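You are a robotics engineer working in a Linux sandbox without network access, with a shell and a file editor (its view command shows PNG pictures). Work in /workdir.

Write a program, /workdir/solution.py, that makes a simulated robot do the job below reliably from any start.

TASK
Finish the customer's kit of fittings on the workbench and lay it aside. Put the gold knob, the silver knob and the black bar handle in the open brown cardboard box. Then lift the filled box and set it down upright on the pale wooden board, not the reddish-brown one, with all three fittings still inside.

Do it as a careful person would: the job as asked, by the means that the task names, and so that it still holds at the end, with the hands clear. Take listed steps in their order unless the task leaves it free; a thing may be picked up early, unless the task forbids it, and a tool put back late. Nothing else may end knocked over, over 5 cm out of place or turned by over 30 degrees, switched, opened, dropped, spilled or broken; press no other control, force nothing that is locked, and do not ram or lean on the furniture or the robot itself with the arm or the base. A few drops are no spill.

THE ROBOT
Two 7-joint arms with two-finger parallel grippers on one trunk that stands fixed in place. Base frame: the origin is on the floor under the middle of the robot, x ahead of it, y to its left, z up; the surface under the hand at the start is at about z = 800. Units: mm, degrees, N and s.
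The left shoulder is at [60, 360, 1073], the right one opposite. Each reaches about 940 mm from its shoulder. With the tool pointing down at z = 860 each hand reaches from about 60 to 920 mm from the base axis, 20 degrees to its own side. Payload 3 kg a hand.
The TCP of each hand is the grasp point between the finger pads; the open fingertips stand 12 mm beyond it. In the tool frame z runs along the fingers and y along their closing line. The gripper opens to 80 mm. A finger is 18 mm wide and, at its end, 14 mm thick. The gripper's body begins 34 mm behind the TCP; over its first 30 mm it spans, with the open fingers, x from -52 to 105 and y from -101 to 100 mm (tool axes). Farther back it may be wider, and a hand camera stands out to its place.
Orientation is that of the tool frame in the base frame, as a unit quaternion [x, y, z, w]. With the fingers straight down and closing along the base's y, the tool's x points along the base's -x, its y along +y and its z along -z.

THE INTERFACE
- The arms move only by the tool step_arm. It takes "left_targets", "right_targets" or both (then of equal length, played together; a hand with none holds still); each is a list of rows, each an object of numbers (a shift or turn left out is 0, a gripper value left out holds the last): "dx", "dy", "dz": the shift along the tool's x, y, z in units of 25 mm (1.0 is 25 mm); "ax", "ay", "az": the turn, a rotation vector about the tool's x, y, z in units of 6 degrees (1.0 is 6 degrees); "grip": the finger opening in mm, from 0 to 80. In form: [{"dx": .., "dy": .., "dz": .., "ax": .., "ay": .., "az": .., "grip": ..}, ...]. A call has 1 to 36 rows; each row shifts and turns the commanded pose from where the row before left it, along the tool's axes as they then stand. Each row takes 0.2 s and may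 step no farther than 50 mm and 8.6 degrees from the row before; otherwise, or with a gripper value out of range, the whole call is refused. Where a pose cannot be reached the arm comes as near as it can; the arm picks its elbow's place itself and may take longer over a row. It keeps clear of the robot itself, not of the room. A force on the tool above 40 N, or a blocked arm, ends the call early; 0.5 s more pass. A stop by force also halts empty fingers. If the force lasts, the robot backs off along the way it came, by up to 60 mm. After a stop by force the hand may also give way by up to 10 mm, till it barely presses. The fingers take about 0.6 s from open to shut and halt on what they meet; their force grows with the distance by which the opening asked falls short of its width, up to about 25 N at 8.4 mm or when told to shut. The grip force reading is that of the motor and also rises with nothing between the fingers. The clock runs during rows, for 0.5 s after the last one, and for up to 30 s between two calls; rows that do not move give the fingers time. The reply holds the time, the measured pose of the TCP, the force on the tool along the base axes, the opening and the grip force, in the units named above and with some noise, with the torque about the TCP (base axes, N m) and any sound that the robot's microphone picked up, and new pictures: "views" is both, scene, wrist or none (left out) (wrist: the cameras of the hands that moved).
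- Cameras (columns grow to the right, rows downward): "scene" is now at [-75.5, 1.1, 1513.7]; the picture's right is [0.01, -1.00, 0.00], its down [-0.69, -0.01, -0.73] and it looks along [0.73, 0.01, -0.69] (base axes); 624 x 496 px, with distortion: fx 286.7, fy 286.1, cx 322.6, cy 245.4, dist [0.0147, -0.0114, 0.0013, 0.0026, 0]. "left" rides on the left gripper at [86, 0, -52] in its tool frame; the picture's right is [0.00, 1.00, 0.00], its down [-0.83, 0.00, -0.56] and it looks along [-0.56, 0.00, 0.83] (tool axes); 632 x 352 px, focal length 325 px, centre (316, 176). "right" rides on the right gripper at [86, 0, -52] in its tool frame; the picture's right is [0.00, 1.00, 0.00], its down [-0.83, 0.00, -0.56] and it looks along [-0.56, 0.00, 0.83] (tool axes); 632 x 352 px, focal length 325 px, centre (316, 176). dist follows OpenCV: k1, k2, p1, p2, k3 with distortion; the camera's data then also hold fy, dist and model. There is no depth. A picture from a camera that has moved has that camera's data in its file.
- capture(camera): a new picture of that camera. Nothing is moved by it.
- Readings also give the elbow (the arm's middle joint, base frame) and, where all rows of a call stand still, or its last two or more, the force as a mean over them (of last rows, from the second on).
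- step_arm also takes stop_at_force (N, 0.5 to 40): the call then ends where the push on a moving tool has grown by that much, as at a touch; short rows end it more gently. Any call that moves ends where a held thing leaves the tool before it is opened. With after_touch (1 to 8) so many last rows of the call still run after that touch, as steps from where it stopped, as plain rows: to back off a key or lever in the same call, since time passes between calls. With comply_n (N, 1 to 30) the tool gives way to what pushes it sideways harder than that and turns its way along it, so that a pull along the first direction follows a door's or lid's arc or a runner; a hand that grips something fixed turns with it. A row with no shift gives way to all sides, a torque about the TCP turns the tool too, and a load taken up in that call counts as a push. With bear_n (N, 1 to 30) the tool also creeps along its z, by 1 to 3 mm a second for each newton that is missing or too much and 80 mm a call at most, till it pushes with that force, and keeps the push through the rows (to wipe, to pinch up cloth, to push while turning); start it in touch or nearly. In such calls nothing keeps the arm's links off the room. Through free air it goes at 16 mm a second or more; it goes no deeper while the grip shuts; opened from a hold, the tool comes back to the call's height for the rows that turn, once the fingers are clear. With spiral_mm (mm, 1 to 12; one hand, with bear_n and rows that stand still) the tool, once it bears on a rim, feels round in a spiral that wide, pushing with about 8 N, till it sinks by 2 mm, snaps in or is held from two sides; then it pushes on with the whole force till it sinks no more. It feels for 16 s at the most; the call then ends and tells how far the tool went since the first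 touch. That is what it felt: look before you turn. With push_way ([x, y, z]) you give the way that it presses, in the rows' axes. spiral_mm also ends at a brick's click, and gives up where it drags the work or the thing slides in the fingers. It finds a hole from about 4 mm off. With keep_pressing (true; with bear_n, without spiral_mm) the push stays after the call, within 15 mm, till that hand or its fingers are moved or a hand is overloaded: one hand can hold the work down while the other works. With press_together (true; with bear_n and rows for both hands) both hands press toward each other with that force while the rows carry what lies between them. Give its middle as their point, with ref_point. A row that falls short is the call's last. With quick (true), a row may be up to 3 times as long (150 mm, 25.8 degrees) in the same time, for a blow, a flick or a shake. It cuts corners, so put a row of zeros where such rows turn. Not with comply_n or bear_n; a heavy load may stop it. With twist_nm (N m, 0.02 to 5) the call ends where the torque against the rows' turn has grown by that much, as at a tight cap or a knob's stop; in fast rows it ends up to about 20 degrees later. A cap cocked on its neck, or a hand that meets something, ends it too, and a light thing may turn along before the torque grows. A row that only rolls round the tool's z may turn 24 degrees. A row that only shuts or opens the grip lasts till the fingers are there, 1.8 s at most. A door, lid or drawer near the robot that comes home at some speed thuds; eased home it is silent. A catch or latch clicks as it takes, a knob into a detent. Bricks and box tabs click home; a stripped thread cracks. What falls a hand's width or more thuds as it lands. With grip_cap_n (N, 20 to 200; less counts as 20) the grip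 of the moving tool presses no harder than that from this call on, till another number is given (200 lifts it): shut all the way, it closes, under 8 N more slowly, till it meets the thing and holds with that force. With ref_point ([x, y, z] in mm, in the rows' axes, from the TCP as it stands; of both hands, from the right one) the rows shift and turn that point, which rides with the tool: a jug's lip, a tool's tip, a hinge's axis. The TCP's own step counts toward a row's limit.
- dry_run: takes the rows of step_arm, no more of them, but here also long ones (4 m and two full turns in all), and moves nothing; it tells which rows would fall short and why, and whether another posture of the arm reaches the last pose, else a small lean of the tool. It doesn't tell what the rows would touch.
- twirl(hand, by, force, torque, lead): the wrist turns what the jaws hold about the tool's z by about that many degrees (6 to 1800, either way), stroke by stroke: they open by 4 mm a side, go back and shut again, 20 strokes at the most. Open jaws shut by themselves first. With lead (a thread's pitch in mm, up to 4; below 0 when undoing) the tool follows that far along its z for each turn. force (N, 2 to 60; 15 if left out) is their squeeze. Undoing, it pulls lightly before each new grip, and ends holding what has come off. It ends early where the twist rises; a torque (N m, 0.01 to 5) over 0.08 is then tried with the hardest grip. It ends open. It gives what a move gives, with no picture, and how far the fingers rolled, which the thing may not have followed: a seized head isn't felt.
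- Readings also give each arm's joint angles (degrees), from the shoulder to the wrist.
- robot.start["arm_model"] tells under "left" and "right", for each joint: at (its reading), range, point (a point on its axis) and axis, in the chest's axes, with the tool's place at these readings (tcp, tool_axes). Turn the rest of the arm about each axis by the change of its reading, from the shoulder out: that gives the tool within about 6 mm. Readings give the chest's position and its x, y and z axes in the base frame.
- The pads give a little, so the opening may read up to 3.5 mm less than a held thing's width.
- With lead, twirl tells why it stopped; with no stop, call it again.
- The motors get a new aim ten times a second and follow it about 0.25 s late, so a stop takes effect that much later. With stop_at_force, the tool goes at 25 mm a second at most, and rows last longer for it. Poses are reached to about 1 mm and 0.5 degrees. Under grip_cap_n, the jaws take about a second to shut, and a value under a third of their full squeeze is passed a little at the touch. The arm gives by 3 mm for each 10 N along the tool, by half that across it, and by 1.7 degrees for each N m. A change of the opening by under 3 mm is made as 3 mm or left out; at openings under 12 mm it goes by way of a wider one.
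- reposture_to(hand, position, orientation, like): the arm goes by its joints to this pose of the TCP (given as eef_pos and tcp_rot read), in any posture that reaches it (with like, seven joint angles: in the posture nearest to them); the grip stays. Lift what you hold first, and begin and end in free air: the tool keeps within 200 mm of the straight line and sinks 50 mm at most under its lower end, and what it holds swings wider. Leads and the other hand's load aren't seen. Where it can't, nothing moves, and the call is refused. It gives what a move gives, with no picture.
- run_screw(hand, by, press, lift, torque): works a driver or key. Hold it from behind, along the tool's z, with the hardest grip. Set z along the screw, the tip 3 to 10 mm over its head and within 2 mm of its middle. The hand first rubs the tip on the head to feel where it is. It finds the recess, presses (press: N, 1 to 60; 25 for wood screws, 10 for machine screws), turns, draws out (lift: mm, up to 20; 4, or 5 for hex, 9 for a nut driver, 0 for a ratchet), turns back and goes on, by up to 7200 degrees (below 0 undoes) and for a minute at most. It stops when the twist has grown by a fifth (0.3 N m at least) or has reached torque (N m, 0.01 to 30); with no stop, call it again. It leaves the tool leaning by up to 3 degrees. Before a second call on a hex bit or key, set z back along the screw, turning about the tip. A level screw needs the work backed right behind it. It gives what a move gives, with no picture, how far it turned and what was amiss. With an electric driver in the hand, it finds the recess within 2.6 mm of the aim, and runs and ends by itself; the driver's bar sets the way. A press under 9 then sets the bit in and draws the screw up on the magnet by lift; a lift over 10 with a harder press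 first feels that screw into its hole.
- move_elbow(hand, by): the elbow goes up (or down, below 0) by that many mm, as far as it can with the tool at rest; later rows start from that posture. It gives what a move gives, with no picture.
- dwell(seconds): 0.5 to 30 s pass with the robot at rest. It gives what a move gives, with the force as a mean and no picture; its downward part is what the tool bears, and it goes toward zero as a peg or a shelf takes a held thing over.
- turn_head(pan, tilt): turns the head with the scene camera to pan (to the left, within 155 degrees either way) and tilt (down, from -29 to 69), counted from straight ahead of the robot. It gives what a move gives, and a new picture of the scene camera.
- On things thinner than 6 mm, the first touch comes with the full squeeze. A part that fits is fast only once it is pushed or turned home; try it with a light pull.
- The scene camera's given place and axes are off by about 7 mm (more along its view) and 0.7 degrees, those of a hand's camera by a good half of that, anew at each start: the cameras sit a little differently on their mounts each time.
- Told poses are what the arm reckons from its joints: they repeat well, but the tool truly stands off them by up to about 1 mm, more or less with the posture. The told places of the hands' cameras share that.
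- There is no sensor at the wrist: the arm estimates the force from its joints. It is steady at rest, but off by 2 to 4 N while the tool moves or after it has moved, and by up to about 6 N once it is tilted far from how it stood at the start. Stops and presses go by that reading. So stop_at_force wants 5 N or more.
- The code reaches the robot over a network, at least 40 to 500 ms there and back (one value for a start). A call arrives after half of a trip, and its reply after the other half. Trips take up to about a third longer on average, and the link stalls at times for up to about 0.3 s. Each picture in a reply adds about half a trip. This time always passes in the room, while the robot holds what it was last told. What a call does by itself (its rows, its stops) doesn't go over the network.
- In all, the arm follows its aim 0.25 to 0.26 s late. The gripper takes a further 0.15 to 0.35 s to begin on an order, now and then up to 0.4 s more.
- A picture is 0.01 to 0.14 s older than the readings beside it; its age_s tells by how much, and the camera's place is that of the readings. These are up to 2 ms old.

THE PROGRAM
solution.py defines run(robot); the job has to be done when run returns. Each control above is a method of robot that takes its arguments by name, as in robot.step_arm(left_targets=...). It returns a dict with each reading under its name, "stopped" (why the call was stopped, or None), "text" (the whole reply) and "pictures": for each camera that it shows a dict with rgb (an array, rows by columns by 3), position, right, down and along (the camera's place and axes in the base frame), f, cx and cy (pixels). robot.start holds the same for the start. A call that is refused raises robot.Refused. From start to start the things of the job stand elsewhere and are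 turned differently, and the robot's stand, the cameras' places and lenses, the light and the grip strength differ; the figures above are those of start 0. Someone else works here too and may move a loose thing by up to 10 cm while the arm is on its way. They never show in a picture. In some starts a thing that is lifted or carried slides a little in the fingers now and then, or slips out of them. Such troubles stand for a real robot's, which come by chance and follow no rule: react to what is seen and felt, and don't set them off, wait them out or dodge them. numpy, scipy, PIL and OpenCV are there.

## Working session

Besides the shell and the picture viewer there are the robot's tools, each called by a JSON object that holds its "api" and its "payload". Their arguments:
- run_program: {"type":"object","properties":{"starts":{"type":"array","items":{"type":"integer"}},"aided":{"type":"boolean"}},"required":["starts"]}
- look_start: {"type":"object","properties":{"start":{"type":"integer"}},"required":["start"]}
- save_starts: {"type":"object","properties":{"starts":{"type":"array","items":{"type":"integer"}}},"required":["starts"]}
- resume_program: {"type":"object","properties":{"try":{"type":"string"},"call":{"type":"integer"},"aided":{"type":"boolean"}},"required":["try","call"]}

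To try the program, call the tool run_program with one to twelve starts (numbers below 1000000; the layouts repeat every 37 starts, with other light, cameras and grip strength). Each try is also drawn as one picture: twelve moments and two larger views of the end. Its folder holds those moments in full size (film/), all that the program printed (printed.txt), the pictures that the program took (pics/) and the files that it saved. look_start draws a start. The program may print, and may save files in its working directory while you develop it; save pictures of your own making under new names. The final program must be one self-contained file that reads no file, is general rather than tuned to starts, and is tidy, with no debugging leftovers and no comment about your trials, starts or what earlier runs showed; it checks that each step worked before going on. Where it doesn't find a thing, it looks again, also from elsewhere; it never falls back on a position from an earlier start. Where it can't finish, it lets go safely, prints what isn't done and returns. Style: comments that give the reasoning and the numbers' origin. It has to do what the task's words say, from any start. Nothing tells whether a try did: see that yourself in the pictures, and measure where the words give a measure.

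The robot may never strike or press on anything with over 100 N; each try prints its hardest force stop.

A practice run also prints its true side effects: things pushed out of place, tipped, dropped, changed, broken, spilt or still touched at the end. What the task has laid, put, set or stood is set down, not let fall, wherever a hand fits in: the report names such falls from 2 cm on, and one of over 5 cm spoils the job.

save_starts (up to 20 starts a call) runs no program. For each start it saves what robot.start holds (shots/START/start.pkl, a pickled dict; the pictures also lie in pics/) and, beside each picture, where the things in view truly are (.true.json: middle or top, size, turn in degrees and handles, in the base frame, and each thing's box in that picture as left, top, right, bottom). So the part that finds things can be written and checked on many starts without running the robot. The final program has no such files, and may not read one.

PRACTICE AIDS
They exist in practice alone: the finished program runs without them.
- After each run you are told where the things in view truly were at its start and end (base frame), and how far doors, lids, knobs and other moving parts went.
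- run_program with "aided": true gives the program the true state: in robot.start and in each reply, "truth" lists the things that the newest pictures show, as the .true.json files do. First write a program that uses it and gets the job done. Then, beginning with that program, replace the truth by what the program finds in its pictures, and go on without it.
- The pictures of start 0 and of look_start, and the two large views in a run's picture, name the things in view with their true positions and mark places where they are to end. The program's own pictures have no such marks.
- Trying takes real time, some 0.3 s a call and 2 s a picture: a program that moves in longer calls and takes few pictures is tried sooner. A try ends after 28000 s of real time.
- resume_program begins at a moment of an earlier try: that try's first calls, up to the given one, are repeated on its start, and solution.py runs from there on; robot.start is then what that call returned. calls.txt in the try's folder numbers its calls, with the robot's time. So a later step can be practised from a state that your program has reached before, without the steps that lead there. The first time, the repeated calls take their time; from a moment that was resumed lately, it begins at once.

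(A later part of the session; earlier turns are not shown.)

View /workdir/dev/m0.png

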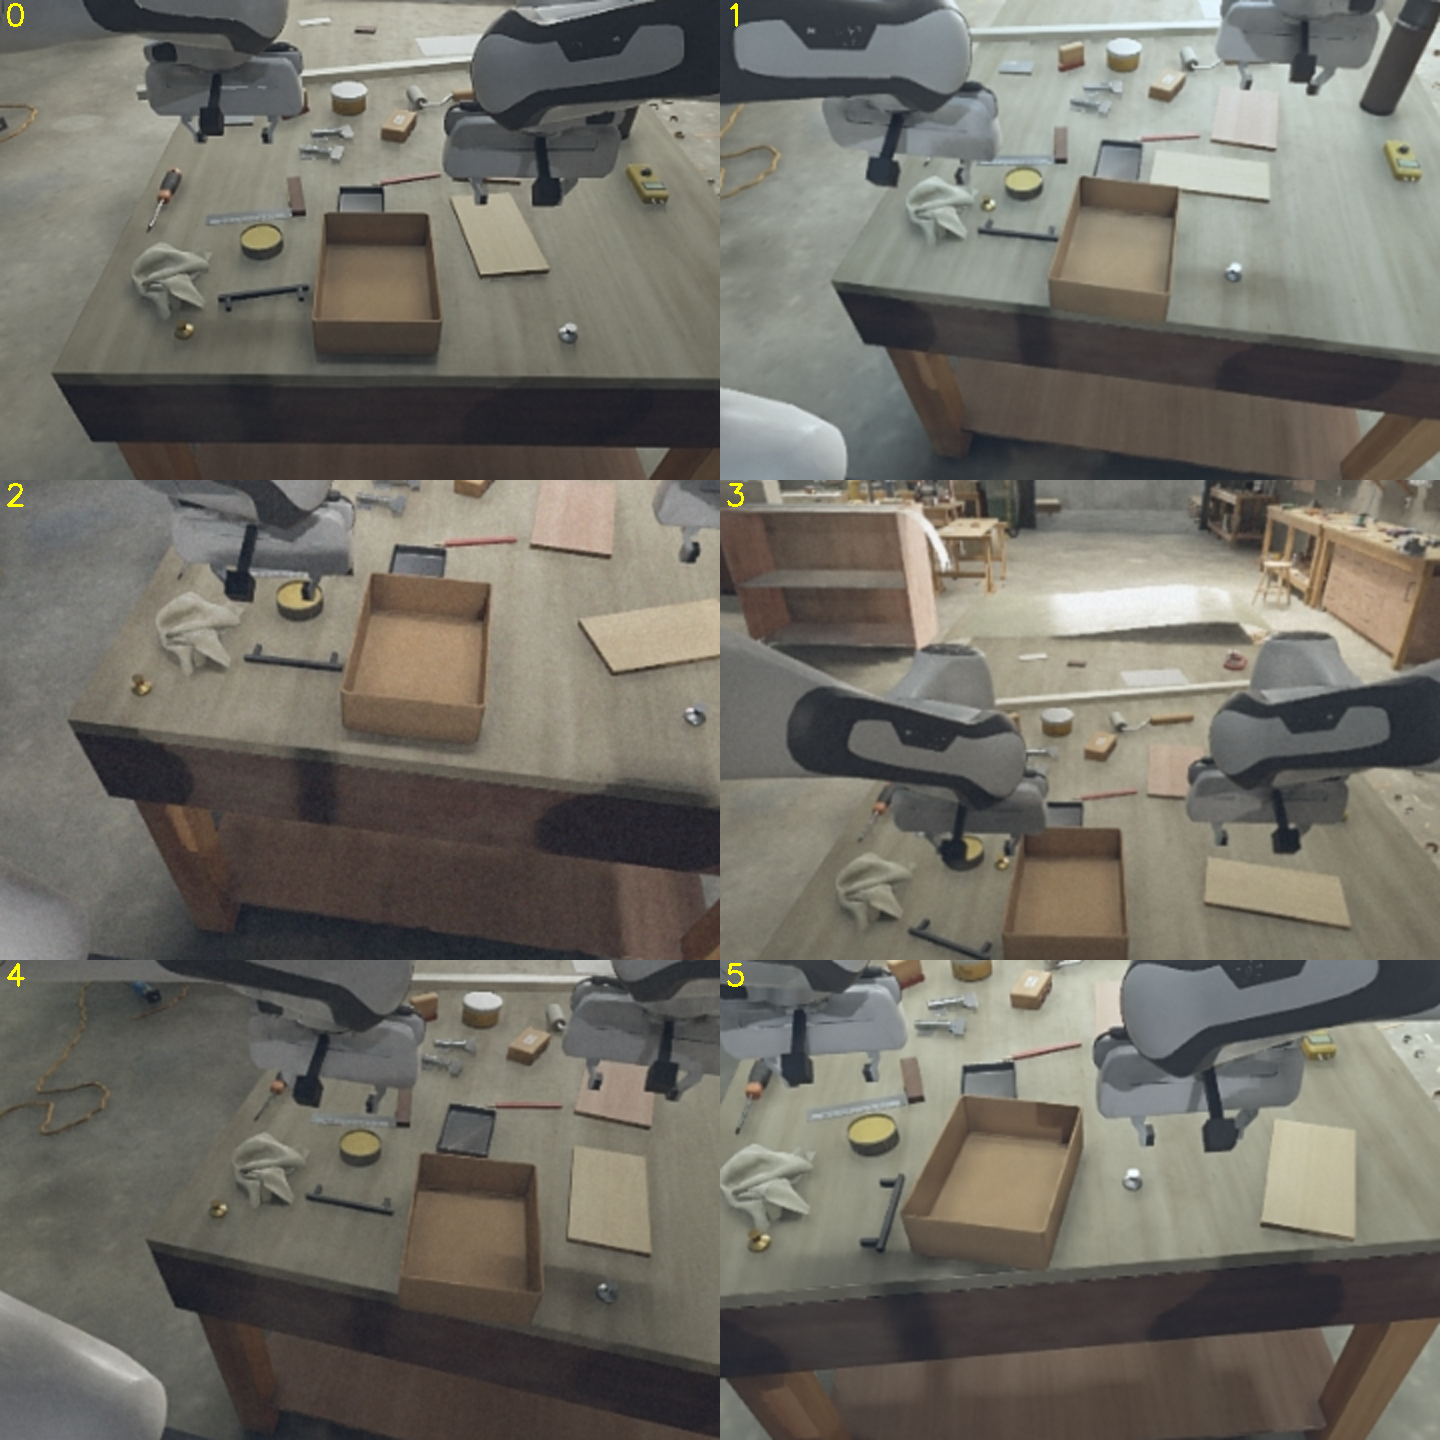

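View /workdir/dev/m1.png

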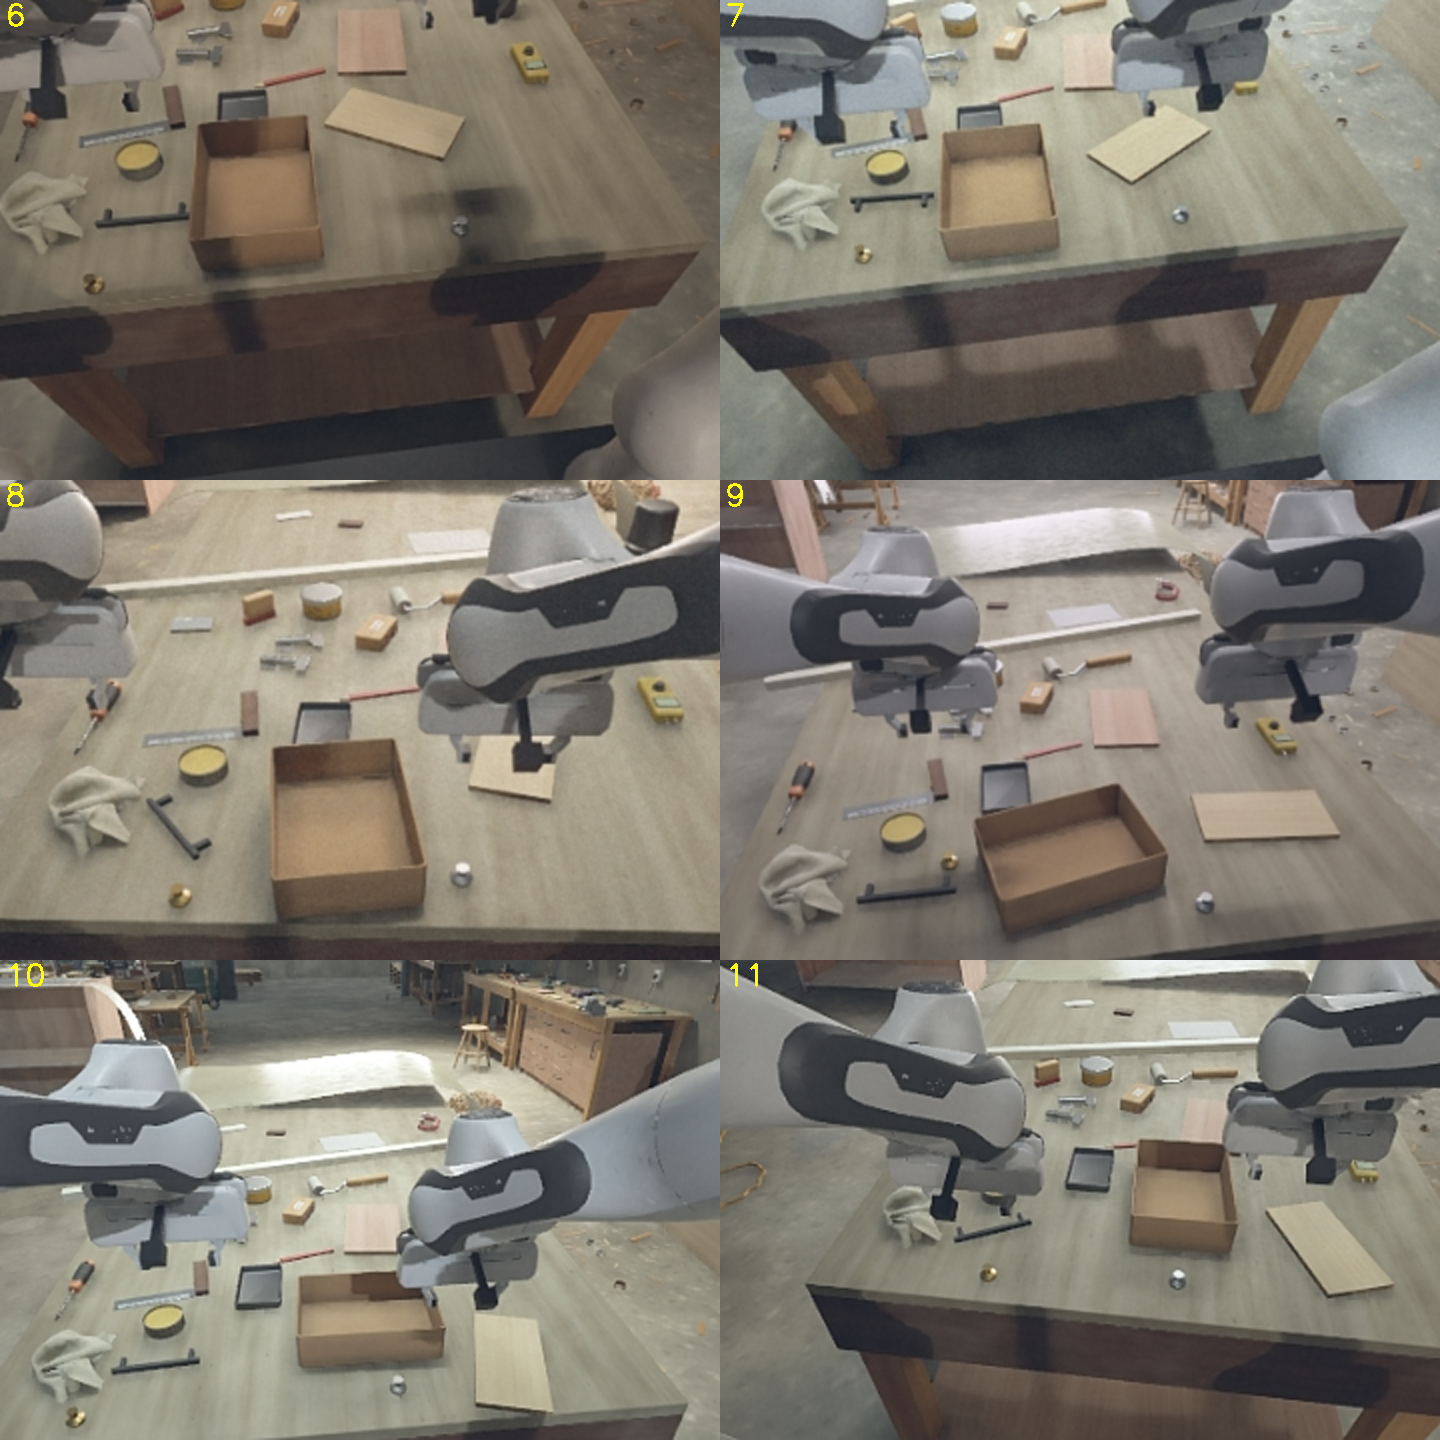

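```bash
cd /workdir; cat > dev/lib0.py <<'E'
import numpy as np, cv2, pickle
from scipy.spatial.transform import Rotation as Rot
R0 = np.diag([-1.0, 1.0, -1.0])
def ori(yaw, pitch=0.0, roll=0.0):
    return Rot.from_euler('z', yaw, degrees=True).as_matrix() @ R0 @ Rot.from_euler('YX', [pitch, roll], degrees=True).as_matrix()
class Bot:
    def __init__(s, robot):
        s.r = robot; s.last = robot.start; s.n=0
    def pose(s, h):
        return np.array(s.last[h+'_eef_pos'], float), Rot.from_quat(s.last[h+'_tcp_rot']).as_matrix()
    def rows(s, h, way, step=40, turn=8):
        p, R = s.pose(h); out=[]
        for q, Q in way:
            q=np.array(q,float)
            rv = Rot.from_matrix(R.T@Q).as_rotvec()
            n = max(1,int(np.ceil(max(np.linalg.norm(q-p)/step, np.degrees(np.linalg.norm(rv))/turn))))
            d=(q-p)/n
            for i in range(n):
                t=R.T@d/25; a=np.degrees(rv)/n/6
                out.append(dict(dx=float(t[0]),dy=float(t[1]),dz=float(t[2]),ax=float(a[0]),ay=float(a[1]),az=float(a[2])))
                R=R@Rot.from_rotvec(rv/n).as_matrix()
            p=q
        return out
    def go(s, h, way, step=40, turn=8, grip=None, hold=0, **kw):
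        rows=s.rows(h,way,step,turn)+[dict(dx=0.0) for _ in range(hold)]
        if grip is not None: rows[0]['grip']=grip
        for i in range(0,len(rows),36):
            s.last=s.r.step_arm(**{h+'_targets':rows[i:i+36]},**kw)
            if s.last['stopped']: break
        s.show(h); return s.last
    def grip(s,h,g,**kw):
        s.last=s.r.step_arm(**{h+'_targets':[dict(grip=g),dict(dx=0.0),dict(dx=0.0),dict(dx=0.0)]},**kw); s.show(h)
    def show(s,h):
        L=s.last
        print('t',L['time'],h,L[h+'_eef_pos'],L[h+'_tcp_rot'],'F',L[h+'_wrist_force'],'T',L[h+'_ft_torque'],'open',L[h+'_opening'],L[h+'_finger_force'],'q',L[h+'_joint angles'],'stop',L['stopped'])
    def cap(s,c):
        r=s.r.capture(camera=c); 
        pickle.dump(dict(r),open(f'cap{s.n:02d}_{c}.pkl','wb')); s.n+=1
        return r
E
cat > dev/e1.py <<'E'
def run(robot):
    b=Bot(robot)
    b.go('left',[([520,150,1100],ori(0))])
    print(b.last['text'])
    b.go('right',[([520,-250,1080],ori(90,-56))])
    r=b.cap('right'); print(r['text']); print(r.keys())
    b.go('left',[([520,150,1100],ori(90))])
    b.cap('right')
    b.go('left',[([520,150,1100],ori(-90))])
    b.cap('right')
    b.grip('left',0)
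    b.cap('right'); b.cap('left')
    b.grip('left',80)
    b.go('right',[([520,-250,1080],ori(0))])
    b.go('right',[([562,-324,900],ori(0))])
    b.cap('right')
    b.go('right',[([562,-324,850],ori(0))])
    b.cap('right')
    b.go('left',[([564,309,1000],ori(0)),([564,309,900],ori(0))])
    b.cap('left')
    b.go('left',[([564,309,950],ori(0)),([645,186,950],ori(0))])
    b.cap('left')
    b.go('left',[([645,186,950],ori(-78))])
    b.cap('left')
    print(robot.dry_run(left_targets=[dict(dz=-40.0)]))
E
cat dev/lib0.py dev/e1.py > solution.py
```

```text
(no output)
```

{"api": "run_program", "payload": {"starts": [0], "aided": true}}

```text
start 0: the program ran to its end; ended at 34 s after 23 calls; force stops 0; side effects: none; picture: runs/003_start0/film.png
truly, at the start (base frame, mm): cabinet knob middle [564.0, 309.0, 813.0], turned 116.0 degrees; open order box middle [660.0, -10.0, 840.0], turned -180.0 degrees; bar handle middle [645.0, 186.0, 806.0], turned -78.0 degrees; cabinet knob middle [562.0, -324.0, 813.0], turned 147.0 degrees; pale shelf blank middle [836.0, -249.0, 806.0], turned -173.0 degrees; small wax tin middle [790.0, 210.0, 812.0], turned 0.0 degrees; cotton rag middle [686.0, 365.0, 815.0], its own corners [[620.0, 289.0, 805.0], [595.0, 349.0, 801.0], [768.0, 388.0, 802.0], [772.0, 304.0, 801.0]], 30% lying open; try square middle [940.0, 246.0, 808.0], turned 100.0 degrees; steel parts tray middle [900.0, 20.0, 811.0], turned -180.0 degrees
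truly, at the end (base frame, mm): cabinet knob middle [564.0, 309.0, 813.0], turned 116.0 degrees; open order box middle [660.0, -10.0, 840.0], turned -180.0 degrees; bar handle middle [645.0, 186.0, 806.0], turned -78.0 degrees; cabinet knob middle [562.0, -324.0, 813.0], turned 147.0 degrees; pale shelf blank middle [836.0, -249.0, 806.0], turned -173.0 degrees; small wax tin middle [790.0, 210.0, 812.0], turned 0.0 degrees; cotton rag middle [686.0, 365.0, 815.0], its own corners [[620.0, 289.0, 805.0], [595.0, 349.0, 801.0], [768.0, 388.0, 802.0], [772.0, 304.0, 801.0]], 30% lying open; try square middle [940.0, 246.0, 808.0], turned 100.0 degrees; steel parts tray middle [900.0, 20.0, 811.0], turned -180.0 degrees; cross screwdriver middle [930.0, 440.0, 815.0], turned 178.0 degrees
308.6, 899.6] [0.001, 1.0, -0.002, 0.002] F [0.5, -1.7, 1.5] T [0.08, -0.05, 0.06] open 80.0 0.2 q [7.1, 8.8, -1.3, 136.1, 0.7, 35.0, 5.1] stop None
t 30.8 left [646.1, 185.4, 950.8] [-0.004, 1.0, 0.003, -0.002] F [-0.9, -0.4, 1.0] T [0.05, -0.19, 0.11] open 80.0 0.2 q [13.8, 18.8, 3.0, 111.8, -1.8, 49.7, 18.2] stop None
t 33.5 left [644.8, 186.0, 949.4] [0.633, 0.774, 0.001, 0.002] F [-0.9, -0.6, 1.2] T [0.14, -0.28, 0.04] open 80.0 0.0 q [3.7, 18.9, 13.7, 112.8, -5.9, 48.7, -57.9] stop None
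{'stopped': None, 'text': 'left hand would fall short: row 1 (row 1: the arm is stretched; short by 585.0 mm and 0.0 degrees; no clear posture reaches the last pose from here)', 'left hand would fall short': 'row 1 (row 1: the arm is stretched; short by 585.0 mm and 0.0 degrees; no clear posture reaches the last pose from here)', 'truth': [{'name': 'cabinet knob', 'centre': [564.0, 309.0, 813.0], 'size': [32.0, 30.0, 26.0], 'yaw': 116.0, 'tilt': 0, 'foot_top_z': [800.0, 826.0]}, {'name': 'open order box', 'centre': [660.0, -10.0, 840.0], 'size': [280.0, 200.0, 80.0], 'yaw': -180.0, 'tilt': 0, 'foot_top_z': [800.0, 880.0]}, {'name': 'bar handle', 'centre': [645.0, 186.0, 806.0], 'size': [160.0, 36.0, 12.0], 'yaw': -78.0, 'tilt': 0, 'foot_top_z': [800.0, 812.0]}, {'name': 'cabinet knob', 'centre': [562.0, -324.0, 813.0], 'size': [32.0, 30.0, 26.0], 'yaw': 147.0, 'tilt': 0, 'foot_top_z': [800.0, 826.0]}, {'name': 'pale shelf blank', 'centre': [836.0, -249.0, 806.0], 'size': [250.0, 130.0, 12.0], 'yaw': -173.0, 'tilt': 0, 'foot_top_z': [800.0, 812.0]}, {'name': 'small wax tin', 'centre': [790.0, 210.0, 812.0], 'size': [78.0, 78.0, 24.0], 'yaw': 0.0, 'tilt': 0, 'foot_top_z': [800.0, 824.0]}, {'name': 'cotton rag', 'centre': [686.0, 365.0, 815.0], 'corners': [[598.0, 356.0, 803.0], [620.0, 289.0, 805.0], [772.0, 304.0, 801.0], [786.0, 409.0, 812.0]], 'top_z': 846.0, 'own_corners': [[620.0, 289.0, 805.0], [595.0, 349.0, 801.0], [768.0, 388.0, 802.0], [772.0, 304.0, 801.0]], 'lies_open': 0.3}, {'name': 'try square', 'centre': [940.0, 246.0, 808.0], 'size': [205.0, 130.0, 16.0], 'yaw': 100.0, 'tilt': 0, 'foot_top_z': [800.0, 816.0]}, {'name': 'steel parts tray', 'centre': [900.0, 20.0, 811.0], 'size': [150.0, 100.0, 22.0], 'yaw': -180.0, 'tilt': 0, 'foot_top_z': [800.0, 822.0]},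 {'name': 'cross screwdriver', 'centre': [930.0, 440.0, 815.0], 'size': [204.0, 34.0, 31.0], 'yaw': 178.0, 'tilt': 0, 'foot_top_z': [800.0, 831.0], 'handles': [[986.0, 438.0, 815.0]]}], 'pictures': {}}
```

```bash
cd /workdir; ls -R runs/003_start0 | head -60; head -c 5000 runs/003_start0/printed.txt; cat runs/003_start0/calls.txt | cut -c1-150 | head -30
```

```text
runs/003_start0:
calls.txt
cap00_right.pkl
cap01_right.pkl
cap02_right.pkl
cap03_right.pkl
cap04_left.pkl
cap05_right.pkl
cap06_right.pkl
cap07_left.pkl
cap08_left.pkl
cap09_left.pkl
film
film.png
pics
printed.txt
solution.py

runs/003_start0/film:
00_0s.png
01_0s.png
02_5s.png
03_5s.png
04_15s.png
05_15s.png
06_22s.png
07_22s.png
08_29s.png
09_29s.png
10_34s.png
11_34s.png

runs/003_start0/pics:
000_left.json
000_left.png
000_right.json
000_right.png
000_scene.json
000_scene.png
004_right.json
004_right.png
006_right.json
006_right.png
009_right.json
009_right.png
011_right.json
011_right.png
012_left.json
012_left.png
017_right.json
017_right.png
019_right.json
019_right.png
022_left.json
022_left.png
024_left.json
024_left.png
026_left.json
026_left.png
t 2.2 left [520.0, 150.0, 1100.0] [0.0, 1.0, 0.0, 0.0] F [0.3, 0.5, 0.3] T [-0.07, -0.16, 0.13] open 80.0 0.0 q [15.6, -8.5, 8.5, 123.8, 1.4, 64.5, 23.5] stop None
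time: 2.2
left_eef_pos: [520.0, 150.0, 1100.0]
left_tcp_rot: [0.0, 1.0, 0.0, 0.0]
left_wrist_force: [0.3, 0.5, 0.3]
left_ft_torque: [-0.07, -0.16, 0.13]
left_opening: 80.0
left_finger_force: 0.0
left_joint angles: [15.6, -8.5, 8.5, 123.8, 1.4, 64.5, 23.5]
left_elbow: [90.1, 338.8, 1398.1]
right_eef_pos: [541.1, -185.8, 1095.0]
right_tcp_rot: [0.0, 1.0, 0.0, 0.0]
right_wrist_force: [1.7, -1.3, -0.2]
right_ft_torque: [0.16, 0.28, -0.02]
right_opening: 80.0
right_finger_force: 0.0
right_joint angles: [13.6, -7.2, 6.1, 123.2, 0.9, 63.9, 19.2]
right_elbow: [99.2, -342.1, 1397.2]
left joints allow a turn about the tool's z of: [230.0, -90.0]
chest position: [-0.1, 0.0, 1072.9]
chest axes: [[1.0, 0.0, 0.0], [0.0, 1.0, 0.0], [0.0, 0.0, 1.0]]
head pan, tilt: [0.8, 43.4]
t 5.4 right [520.0, -250.3, 1080.2] [0.625, -0.622, -0.334, -0.334] F [1.5, 0.4, -0.8] T [0.07, 0.38, -0.13] open 80.0 0.0 q [30.5, -11.4, -33.9, 136.4, 54.8, 69.4, -121.2] stop None
taken
dict_keys(['stopped', 'text', 'taken', 'truth', 'pictures'])
t 9.2 left [520.4, 149.9, 1099.9] [-0.706, 0.708, 0.001, 0.001] F [0.4, -1.3, 0.9] T [0.12, -0.06, 0.02] open 80.0 0.0 q [9.7, -8.5, 14.3, 123.6, 2.1, 64.7, 112.7] stop None
t 14.6 left [520.1, 149.9, 1100.1] [0.708, 0.706, -0.001, -0.001] F [0.4, -1.1, -0.6] T [0.13, -0.11, 0.0] open 80.0 0.0 q [20.3, -8.3, 4.0, 123.6, 0.7, 64.8, -66.1] stop None
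t 16.7 left [520.2, 150.1, 1100.0] [0.707, 0.708, -0.001, -0.001] F [0.4, -1.1, -0.3] T [0.14, -0.11, 0.01] open 0.0 19.7 q [20.3, -8.3, 4.0, 123.6, 0.7, 64.8, -65.9] stop None
t 19.0 left [520.2, 150.1, 1100.0] [0.707, 0.708, -0.001, -0.001] F [0.4, -1.2, -0.4] T [0.15, -0.1, 0.01] open 80.0 0.0 q [20.3, -8.3, 4.0, 123.6, 0.7, 64.8, -65.9] stop None
t 22.3 right [520.1, -249.8, 1079.9] [0.002, 1.0, -0.003, 0.001] F [0.4, -0.7, 0.0] T [0.18, 0.03, -0.04] open 80.0 0.0 q [6.5, -13.2, 6.7, 131.9, 1.4, 61.2, 12.6] stop None
t 23.9 right [561.6, -323.6, 900.0] [-0.004, 1.0, 0.003, 0.001] F [0.1, -0.3, -0.4] T [0.11, 0.04, 0.05] open 80.0 0.1 q [2.0, 8.3, 2.1, 136.7, 0.0, 34.9, 3.7] stop None
t 25.1 right [562.9, -323.9, 850.0] [0.001, 1.0, -0.003, -0.001] F [1.6, 0.1, -0.2] T [-0.11, 0.25, 0.07] open 80.0 0.1 q [2.4, 15.2, 1.6, 136.5, -1.5, 28.5, 5.3] stop None
t 28.8 left [564.2, 308.6, 899.6] [0.001, 1.0, -0.002, 0.002] F [0.5, -1.7, 1.5] T [0.08, -0.05, 0.06] open 80.0 0.2 q [7.1, 8.8, -1.3, 136.1, 0.7, 35.0, 5.1] stop None
t 30.8 left [646.1, 185.4, 950.8] [-0.004, 1.0, 0.003, -0.002] F [-0.9, -0.4, 1.0] T [0.05, -0.19, 0.11] open 80.0 0.2 q [13.8, 18.8, 3.0, 111.8, -1.8, 49.7, 18.2] stop None
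t 33.5 left [644.8, 186.0, 949.4] [0.633, 0.774, 0.001, 0.002] F [-0.9, -0.6, 1.2] T [0.14, -0.28, 0.04] open 80.0 0.0 q [3.7, 18.9, 13.7, 112.8, -5.9, 48.7, -57.9] stop None
{'stopped': None, 'text': 'left hand would fall short: row 1 (row 1: the arm is stretched; short by 585.0 mm and 0.0 degrees; no clear posture reaches the last pose from here)', 'left hand would fall short': 'row 1 (row 1: the arm is stretched; short by 585.0 mm and 0.0 degrees; no clear posture reaches the last pose from here)', 'truth': [{'name': 'cabinet knob', 'centre': [564.0, 309.0, 813.0], 'size': [32.0, 30.0, 26.0], 'yaw': 116.0, 'tilt': 0, 'foot_top_z': [800.0, 826.0]}, {'name': 'open order box', 'centre': [660.0, -10.0, 840.0], 'size': [280.0, 200.0, 80.0], 'yaw': -180.0, 'tilt': 0, 'foot_top_z': [800.0, 880.0]}, {'name': 'bar handle', 'centre': [645.0, 186.0, 806.0], 'size': [160.0, 36.0, 12.0], 'yaw': -78.0, 'tilt': 0, 'foot_top_z': [800.0, 812.0]}, {'name': 'cabinet knob', 'centre': [562.0, -324.0, 813.0], 'size': [32.0, 30.0, 26.0], 'yaw': 147.0, 'tilt': 0, 'foot_top_z': [800.0, 826.0]}, {'name': 'pale shelf blank', 'centre': [836.0, -249.0, 806.0], 'size': [250.0, 130.0, 12.0], 'yaw': -173.0, 'tilt': 0, 'foot_top_z': [800.0, 812.0]}, {'name': 'small wax tin', 'centre': [790.0, 210.0, 812.0], 'size': [78.0, 78.0, 24.0], 'yaw': 0.0, 'tilt': 0, 'foot_top_z': [800.0, 824.0]}, {'name': 'cotton rag', 'centre': [686.0, 365.0, 815.0], 'corners': [[598.0, 356.0, 803.0], [620.0, 289.0, 805.0], [772.0, 304.0, 801.0], [786.0, 409.0, 812.0]], 'top_z': 846.0, 'own_corners': [[620.0, 289.0, 805.0], [595.0, 349.0, 801.0], [768.0, 388.0, 802.0], [772.0, 304.0, 801.0]], 'lies_open': 0.3}, {'name': 'try square', 'centre': [940.0, 246.0, 808.0], 'size': [205.0, 130.0, 16.0], 'yaw': 100.0, 'tilt': 0, 'foot_top_z':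 [800.0, 816.0]}, {'name': 'steel parts tray', 'centre': [900.0, 20.0, 811.0], 'size': [150.0, 100.0, 22.0], 'yaw': -180.0, 'tilt': 0, 'foot_top_z': [800.0, 822.0]}, {'name': 'cross screwdriver', 'centre': [930.0, 440.0, 815.0], 'size': [204.0, 34.0, 31.0], 'yaw': 178.0, 'tilt': 0, 'foot_top_z': [800.0, 831.0], 'handles': [[986.0, 438.0, 815.0]]}], 'pictures': {}}
1 2.2 s step_arm
2 5.4 s step_arm
3 5.5 s capture
4 9.2 s step_arm
5 9.3 s capture
6 14.6 s step_arm
7 14.7 s capture
8 16.7 s step_arm
9 16.8 s capture
10 16.9 s capture
11 19.0 s step_arm
12 22.3 s step_arm
13 23.9 s step_arm
14 24.1 s capture
15 25.1 s step_arm
16 25.2 s capture
17 28.8 s step_arm
18 28.9 s capture
19 30.8 s step_arm
20 30.8 s capture
21 33.5 s step_arm
22 33.6 s capture
23 33.7 s dry_run
```

```bash
cd /workdir; cat > dev/tile.py <<'E'
import sys,cv2,numpy as np
# tile.py out cols scale files...
out,cols,sc=sys.argv[1],int(sys.argv[2]),float(sys.argv[3])
ims=[]
for f in sys.argv[4:]:
    im=cv2.imread(f); im=cv2.resize(im,None,fx=sc,fy=sc,interpolation=cv2.INTER_CUBIC if sc>1 else cv2.INTER_AREA)
    cv2.putText(im,'/'.join(f.split('/')[-3::2])[-34:],(4,14),0,0.5,(0,255,255),1); ims.append(im)
H=max(i.shape[0] for i in ims);W=max(i.shape[1] for i in ims)
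ims=[cv2.copyMakeBorder(i,0,H-i.shape[0],0,W-i.shape[1],cv2.BORDER_CONSTANT) for i in ims]
while len(ims)%cols: ims.append(ims[0]*0)
cv2.imwrite(out,np.vstack([np.hstack(ims[i:i+cols]) for i in range(0,len(ims),cols)]))
E
P=runs/003_start0/pics; python3 dev/tile.py dev/t.png 2 1.2 $P/004_right.png $P/006_right.png $P/009_right.png $P/011_right.png;  python3 dev/tile.py dev/t2.png 2 1.2 $P/012_left.png $P/017_right.png $P/019_right.png $P/022_left.png $P/024_left.png $P/026_left.png
```

```text
(no output)
```

View /workdir/dev/t.png

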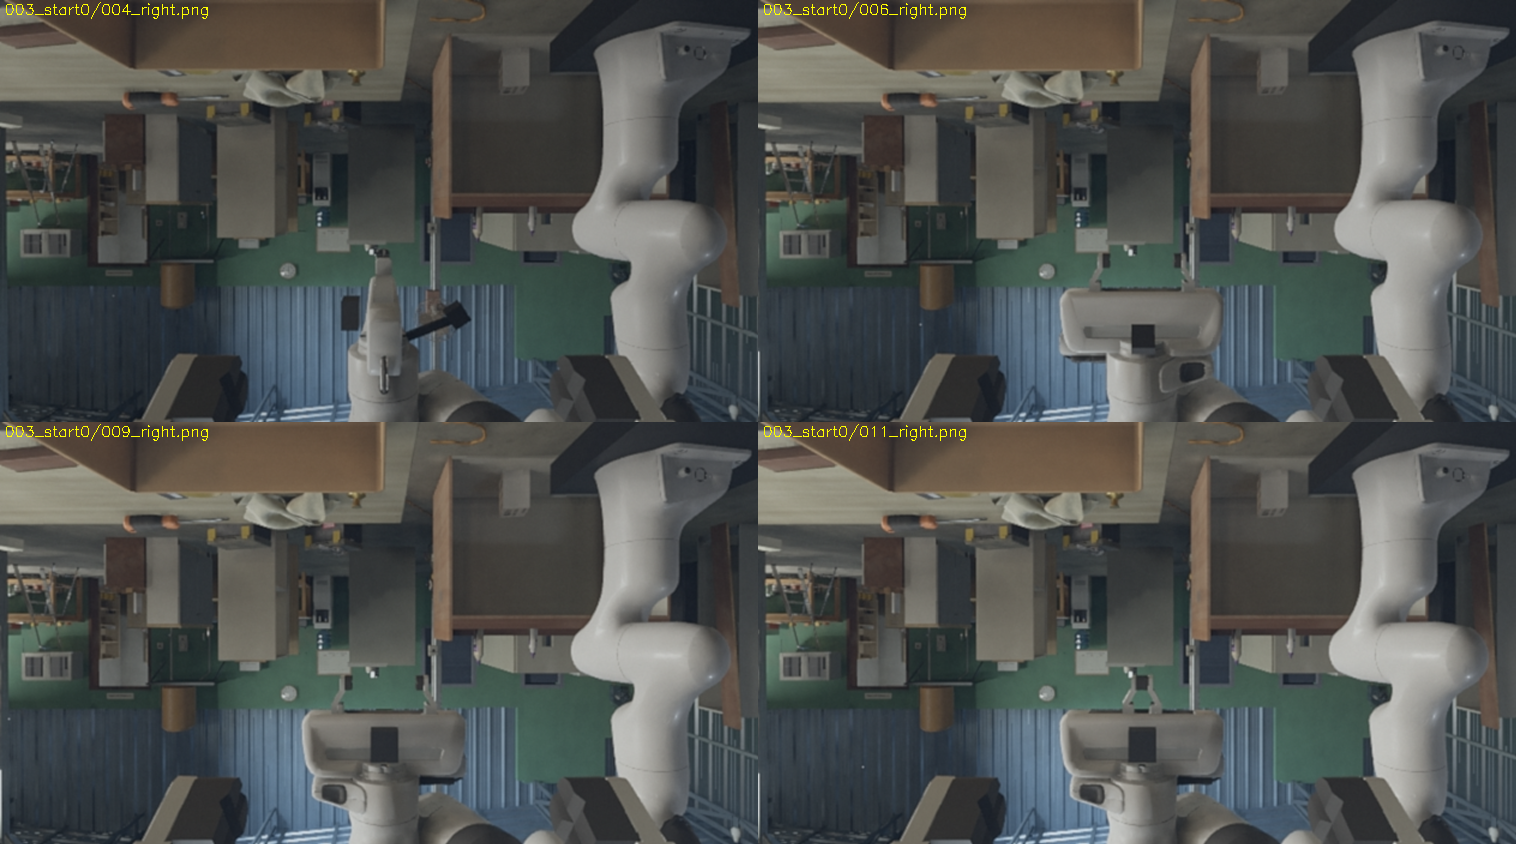

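View /workdir/dev/t2.png

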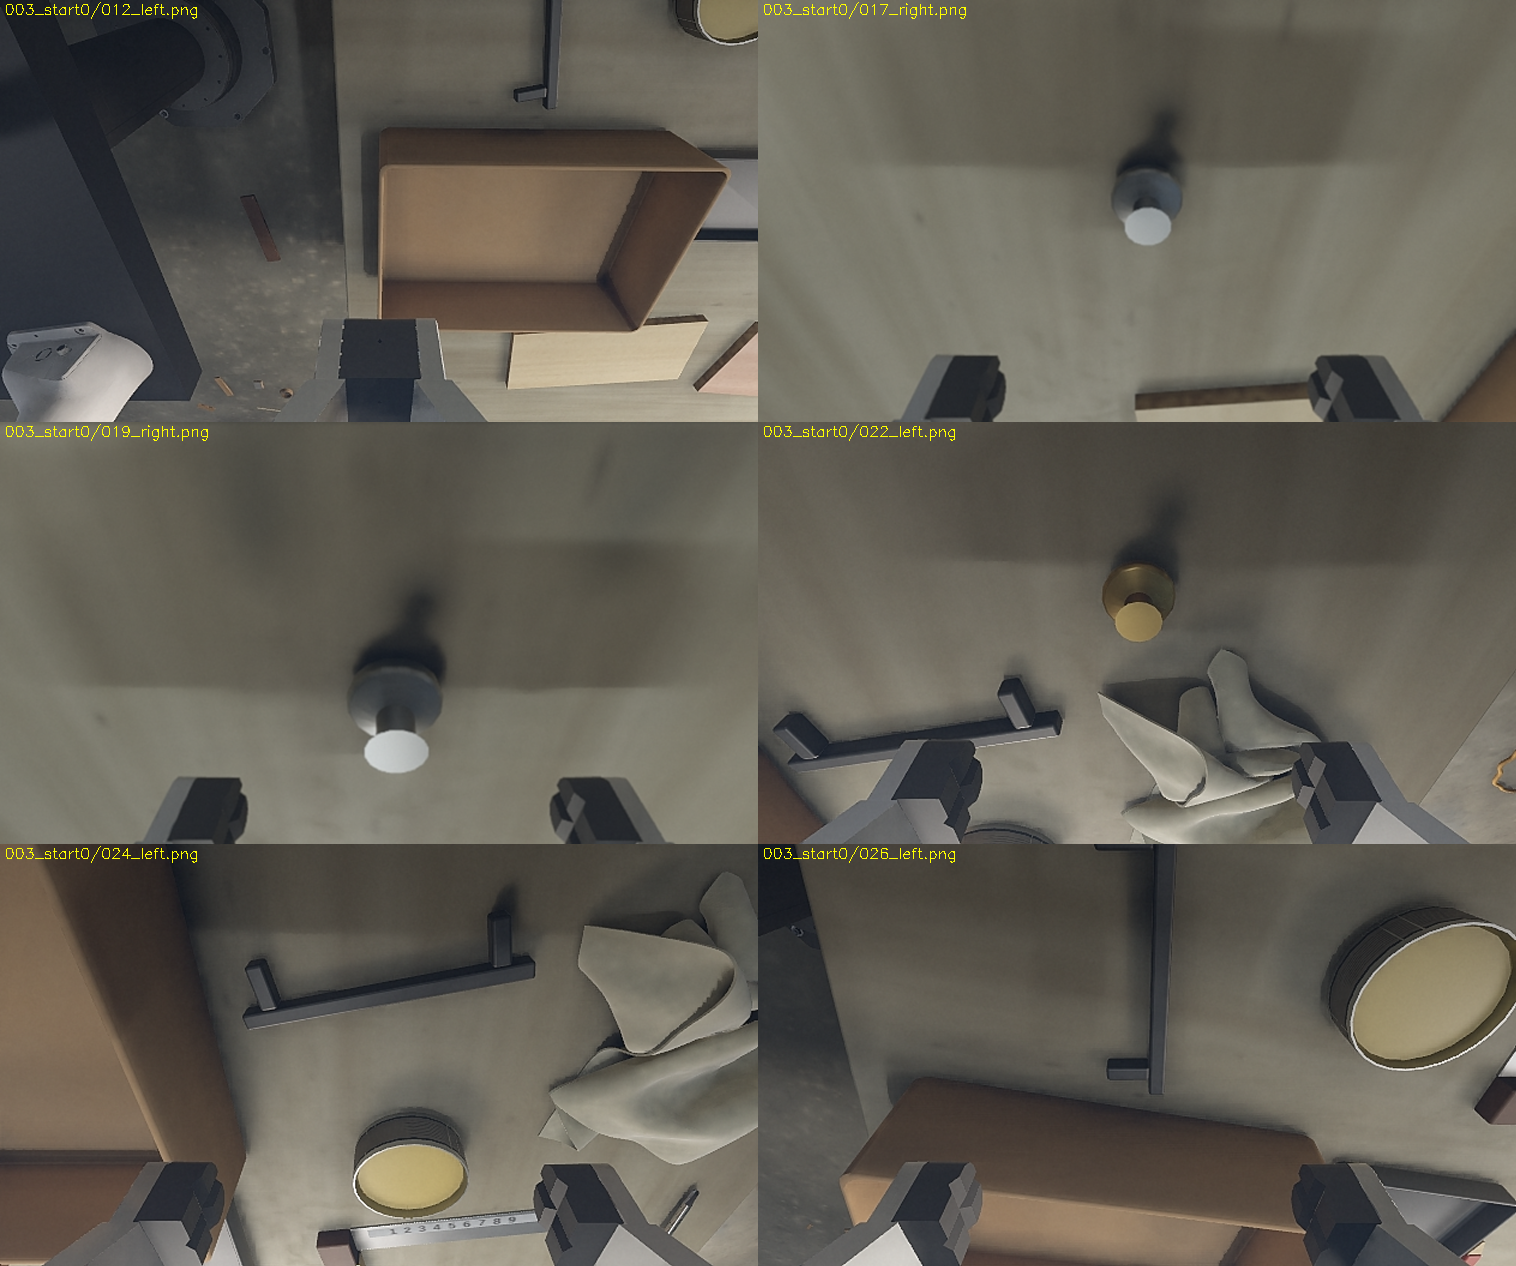

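```bash
cd /workdir; cat > dev/meas.py <<'E'
import pickle,cv2,numpy as np
from scipy.spatial.transform import Rotation as Rot
def proj(c,P):
    d=P-c['position']; z=d@c['along']
    return np.stack([c['cx']+c['f']*(d@c['right'])/z, c['cy']+c['f']*(d@c['down'])/z],-1)
def rect(c,o,u,v,ur,vr,s=4):
    U,V=np.meshgrid(np.arange(ur[0],ur[1],1/s),np.arange(vr[0],vr[1],1/s))
    P=np.array(o)+U[...,None]*np.array(u)+V[...,None]*np.array(v)
    m=proj(c,P).astype(np.float32)
    im=cv2.remap(c['rgb'][:,:,::-1],m[...,0],m[...,1],cv2.INTER_CUBIC)
    im=np.clip((im/255.)**0.6*255*1.15,0,255).astype(np.uint8)
    for a in range(int(np.ceil(ur[0]/20))*20,ur[1],20):
        x=int((a-ur[0])*s); im[::4,x]=(0,255,255); cv2.putText(im,str(a),(x+2,12),0,0.4,(0,0,255),1)
    for a in range(int(np.ceil(vr[0]/20))*20,vr[1],20):
        x=int((a-vr[0])*s); im[x,::4]=(0,255,255); cv2.putText(im,str(a),(2,x-2),0,0.4,(0,0,255),1)
    return im
if __name__=='__main__':
    L=lambda n:list(pickle.load(open('runs/003_start0/'+n,'rb'))['pictures'].values())[0]
    a=rect(L('cap00_right.pkl'),[520,150,1100],[-1,0,0],[0,0,-1],(-80,130),(-170,30),3.5)
    b=rect(L('cap02_right.pkl'),[520,150,1100],[-1,0,0],[0,0,-1],(-115,115),(-170,30),3.5)
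    cv2.imwrite('dev/t.png',np.hstack([a,b]))
    a=rect(L('cap09_left.pkl'),[645,186,812],[np.cos(np.radians(-78)),np.sin(np.radians(-78)),0],[np.sin(np.radians(-78)),-np.cos(np.radians(-78)),0],(-100,100),(-40,40),5)
    b=rect(L('cap08_left.pkl'),[645,186,812],[np.cos(np.radians(-78)),np.sin(np.radians(-78)),0],[np.sin(np.radians(-78)),-np.cos(np.radians(-78)),0],(-100,100),(-40,40),5)
    c=rect(L('cap06_right.pkl'),[562,-324,800],[0,1,0],[0,0,-1],(-25,25),(-50,30),10)
    cv2.imwrite('dev/t2.png',np.hstack([np.vstack([a,b]),c]))
E
python3 dev/meas.py
```

```text
(no output)
```

View /workdir/dev/t.png

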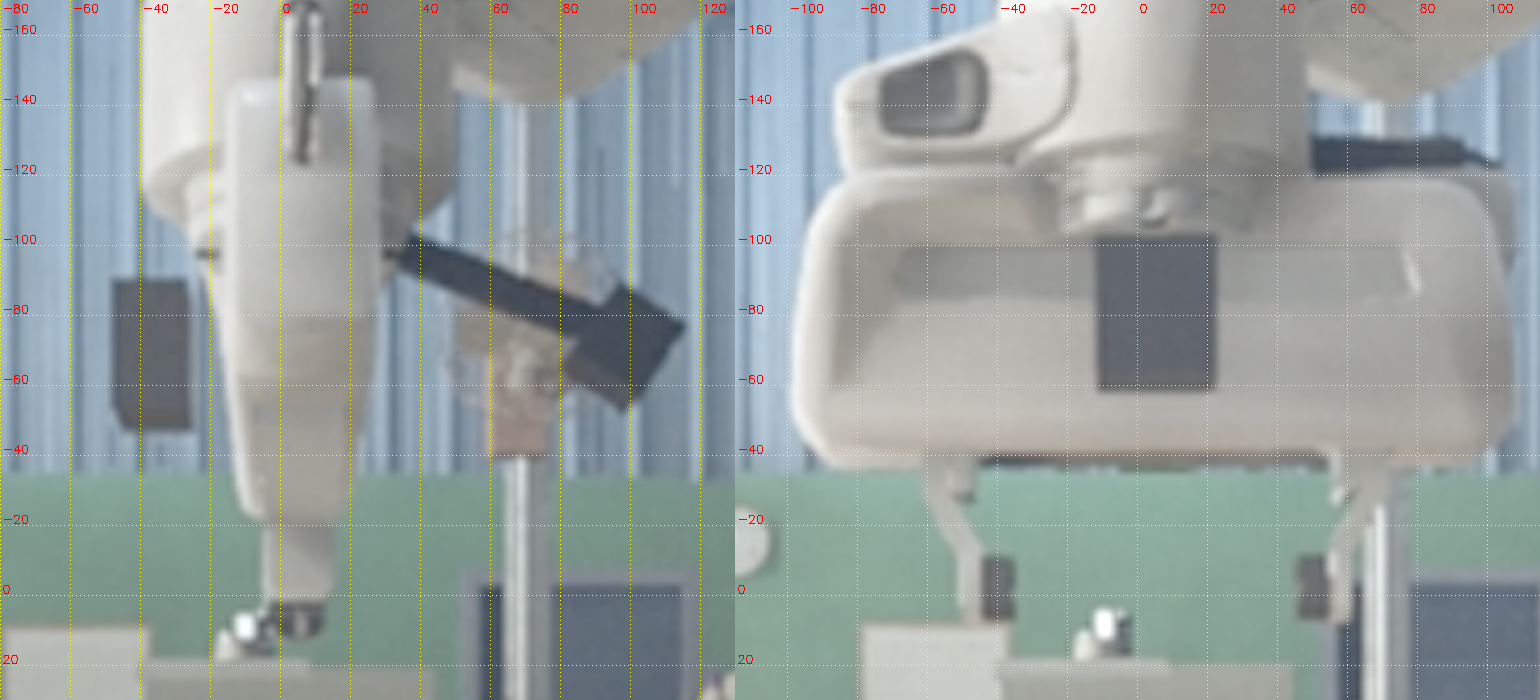

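View /workdir/dev/t2.png

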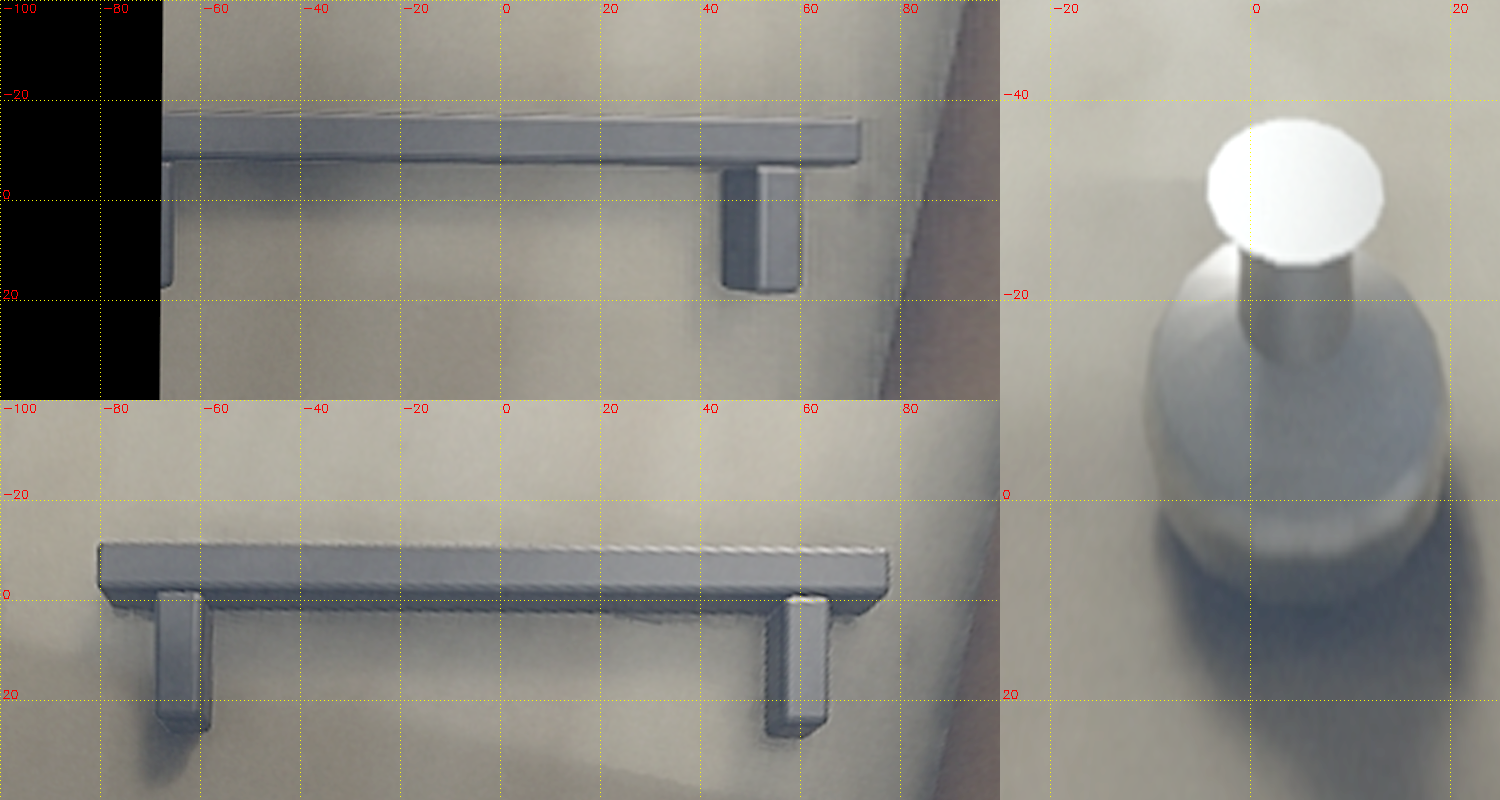

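```bash
cd /workdir; cat > dev/e2.py <<'E'
def tr(b,names=('knob','handle','box')):
    r=b.r.capture(camera='scene')
    for t in r['truth']:
        if any(n in t['name'] for n in names): print('   ',t['name'],t['centre'],t['yaw'],t['tilt'],t['foot_top_z'])
def run(robot):
    b=Bot(robot)
    # fingertip depth
    b.go('right',[([520,-250,840],ori(0))],hold=3,grip=20)
    b.go('right',[([520,-250,795],ori(0))],step=3,stop_at_force=6); print(b.last['text'])
    b.go('right',[],hold=3)
    b.go('right',[([520,-250,880],ori(0))],hold=3,grip=40)
    # silver knob by flange
    b.go('right',[([562,-324,880],ori(90))],hold=3)
    b.go('right',[([562,-324,824],ori(90))],step=15,hold=2)
    b.grip('right',0); b.cap('right')
    b.go('right',[([562,-324,920],ori(90))],step=20,hold=4); tr(b); b.cap('right')
    b.go('right',[([690,20,920],ori(90))],hold=3); b.cap('right')
    b.go('right',[([690,20,840],ori(90))],step=20,hold=2)
    b.go('right',[([690,20,815],ori(90))],step=2,stop_at_force=5); tr(b)
    b.grip('right',40); tr(b)
    b.go('right',[([690,20,950],ori(90))],hold=2); b.cap('right')
    b.go('right',[([520,-350,1000],ori(0))],hold=2)
    # gold knob by head
    b.go('left',[([564,309,880],ori(-90))],hold=3,grip=50)
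    b.go('left',[([564,309,814],ori(-90))],step=15,hold=2)
    b.grip('left',0); b.cap('left')
    b.go('left',[([564,309,920],ori(-90))],step=20,hold=4); tr(b)
    b.go('left',[([635,-40,920],ori(-90))],hold=3)
    b.go('left',[([635,-40,835],ori(-90))],step=20,hold=2)
    b.go('left',[([635,-40,810],ori(-90))],step=2,stop_at_force=5); tr(b)
    b.grip('left',45); tr(b)
    b.go('left',[([635,-40,950],ori(-90))],hold=2)
    # handle by post
    a=np.radians(-78); u=np.array([np.cos(a),np.sin(a),0]); v=np.array([u[1],-u[0],0])
    g=np.array([645,186,814.])-64*u+7*v
    b.go('left',[(g+[0,0,136],ori(12))],hold=3,grip=30)
    b.go('left',[(g,ori(12))],step=15,hold=2)
    b.grip('left',0); b.cap('left')
    b.go('left',[(g+[0,0,110],ori(12))],step=20,hold=4); tr(b); b.cap('left')
    b.go('left',[([682,-35,924],ori(-90))],hold=3); tr(b); b.cap('left')
    b.go('left',[([682,-12,924],ori(-90,10))],hold=3); tr(b)
    b.go('left',[([682,-5,924],ori(-90,0))],hold=3)
    b.go('left',[([682,-5,870],ori(-90))],step=20,hold=2)
    b.grip('left',30); tr(b)
    b.go('left',[([682,-5,980],ori(-90)),([500,350,1000],ori(0))],hold=2)
    # box
    b.go('right',[([660,-108,920],ori(0))],hold=4,grip=30)
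    b.go('right',[([660,-108,856],ori(0))],step=15,hold=4)
    b.grip('right',0); b.cap('right'); tr(b)
    b.go('right',[([660,-108,916],ori(0))],step=8,hold=5); tr(b); b.cap('right')
    b.last=robot.dwell(seconds=3); b.show('right'); tr(b)
    b.go('right',[([848,-346,916],ori(7))],step=20,hold=5); tr(b); b.cap('right')
    b.go('right',[([848,-346,860],ori(7))],step=3,stop_at_force=6); tr(b)
    b.grip('right',30); tr(b)
    b.go('right',[([800,-346,1000],ori(7))],step=20,hold=2); tr(b)
E
cat dev/lib0.py dev/e2.py > solution.py
```

```text
(no output)
```

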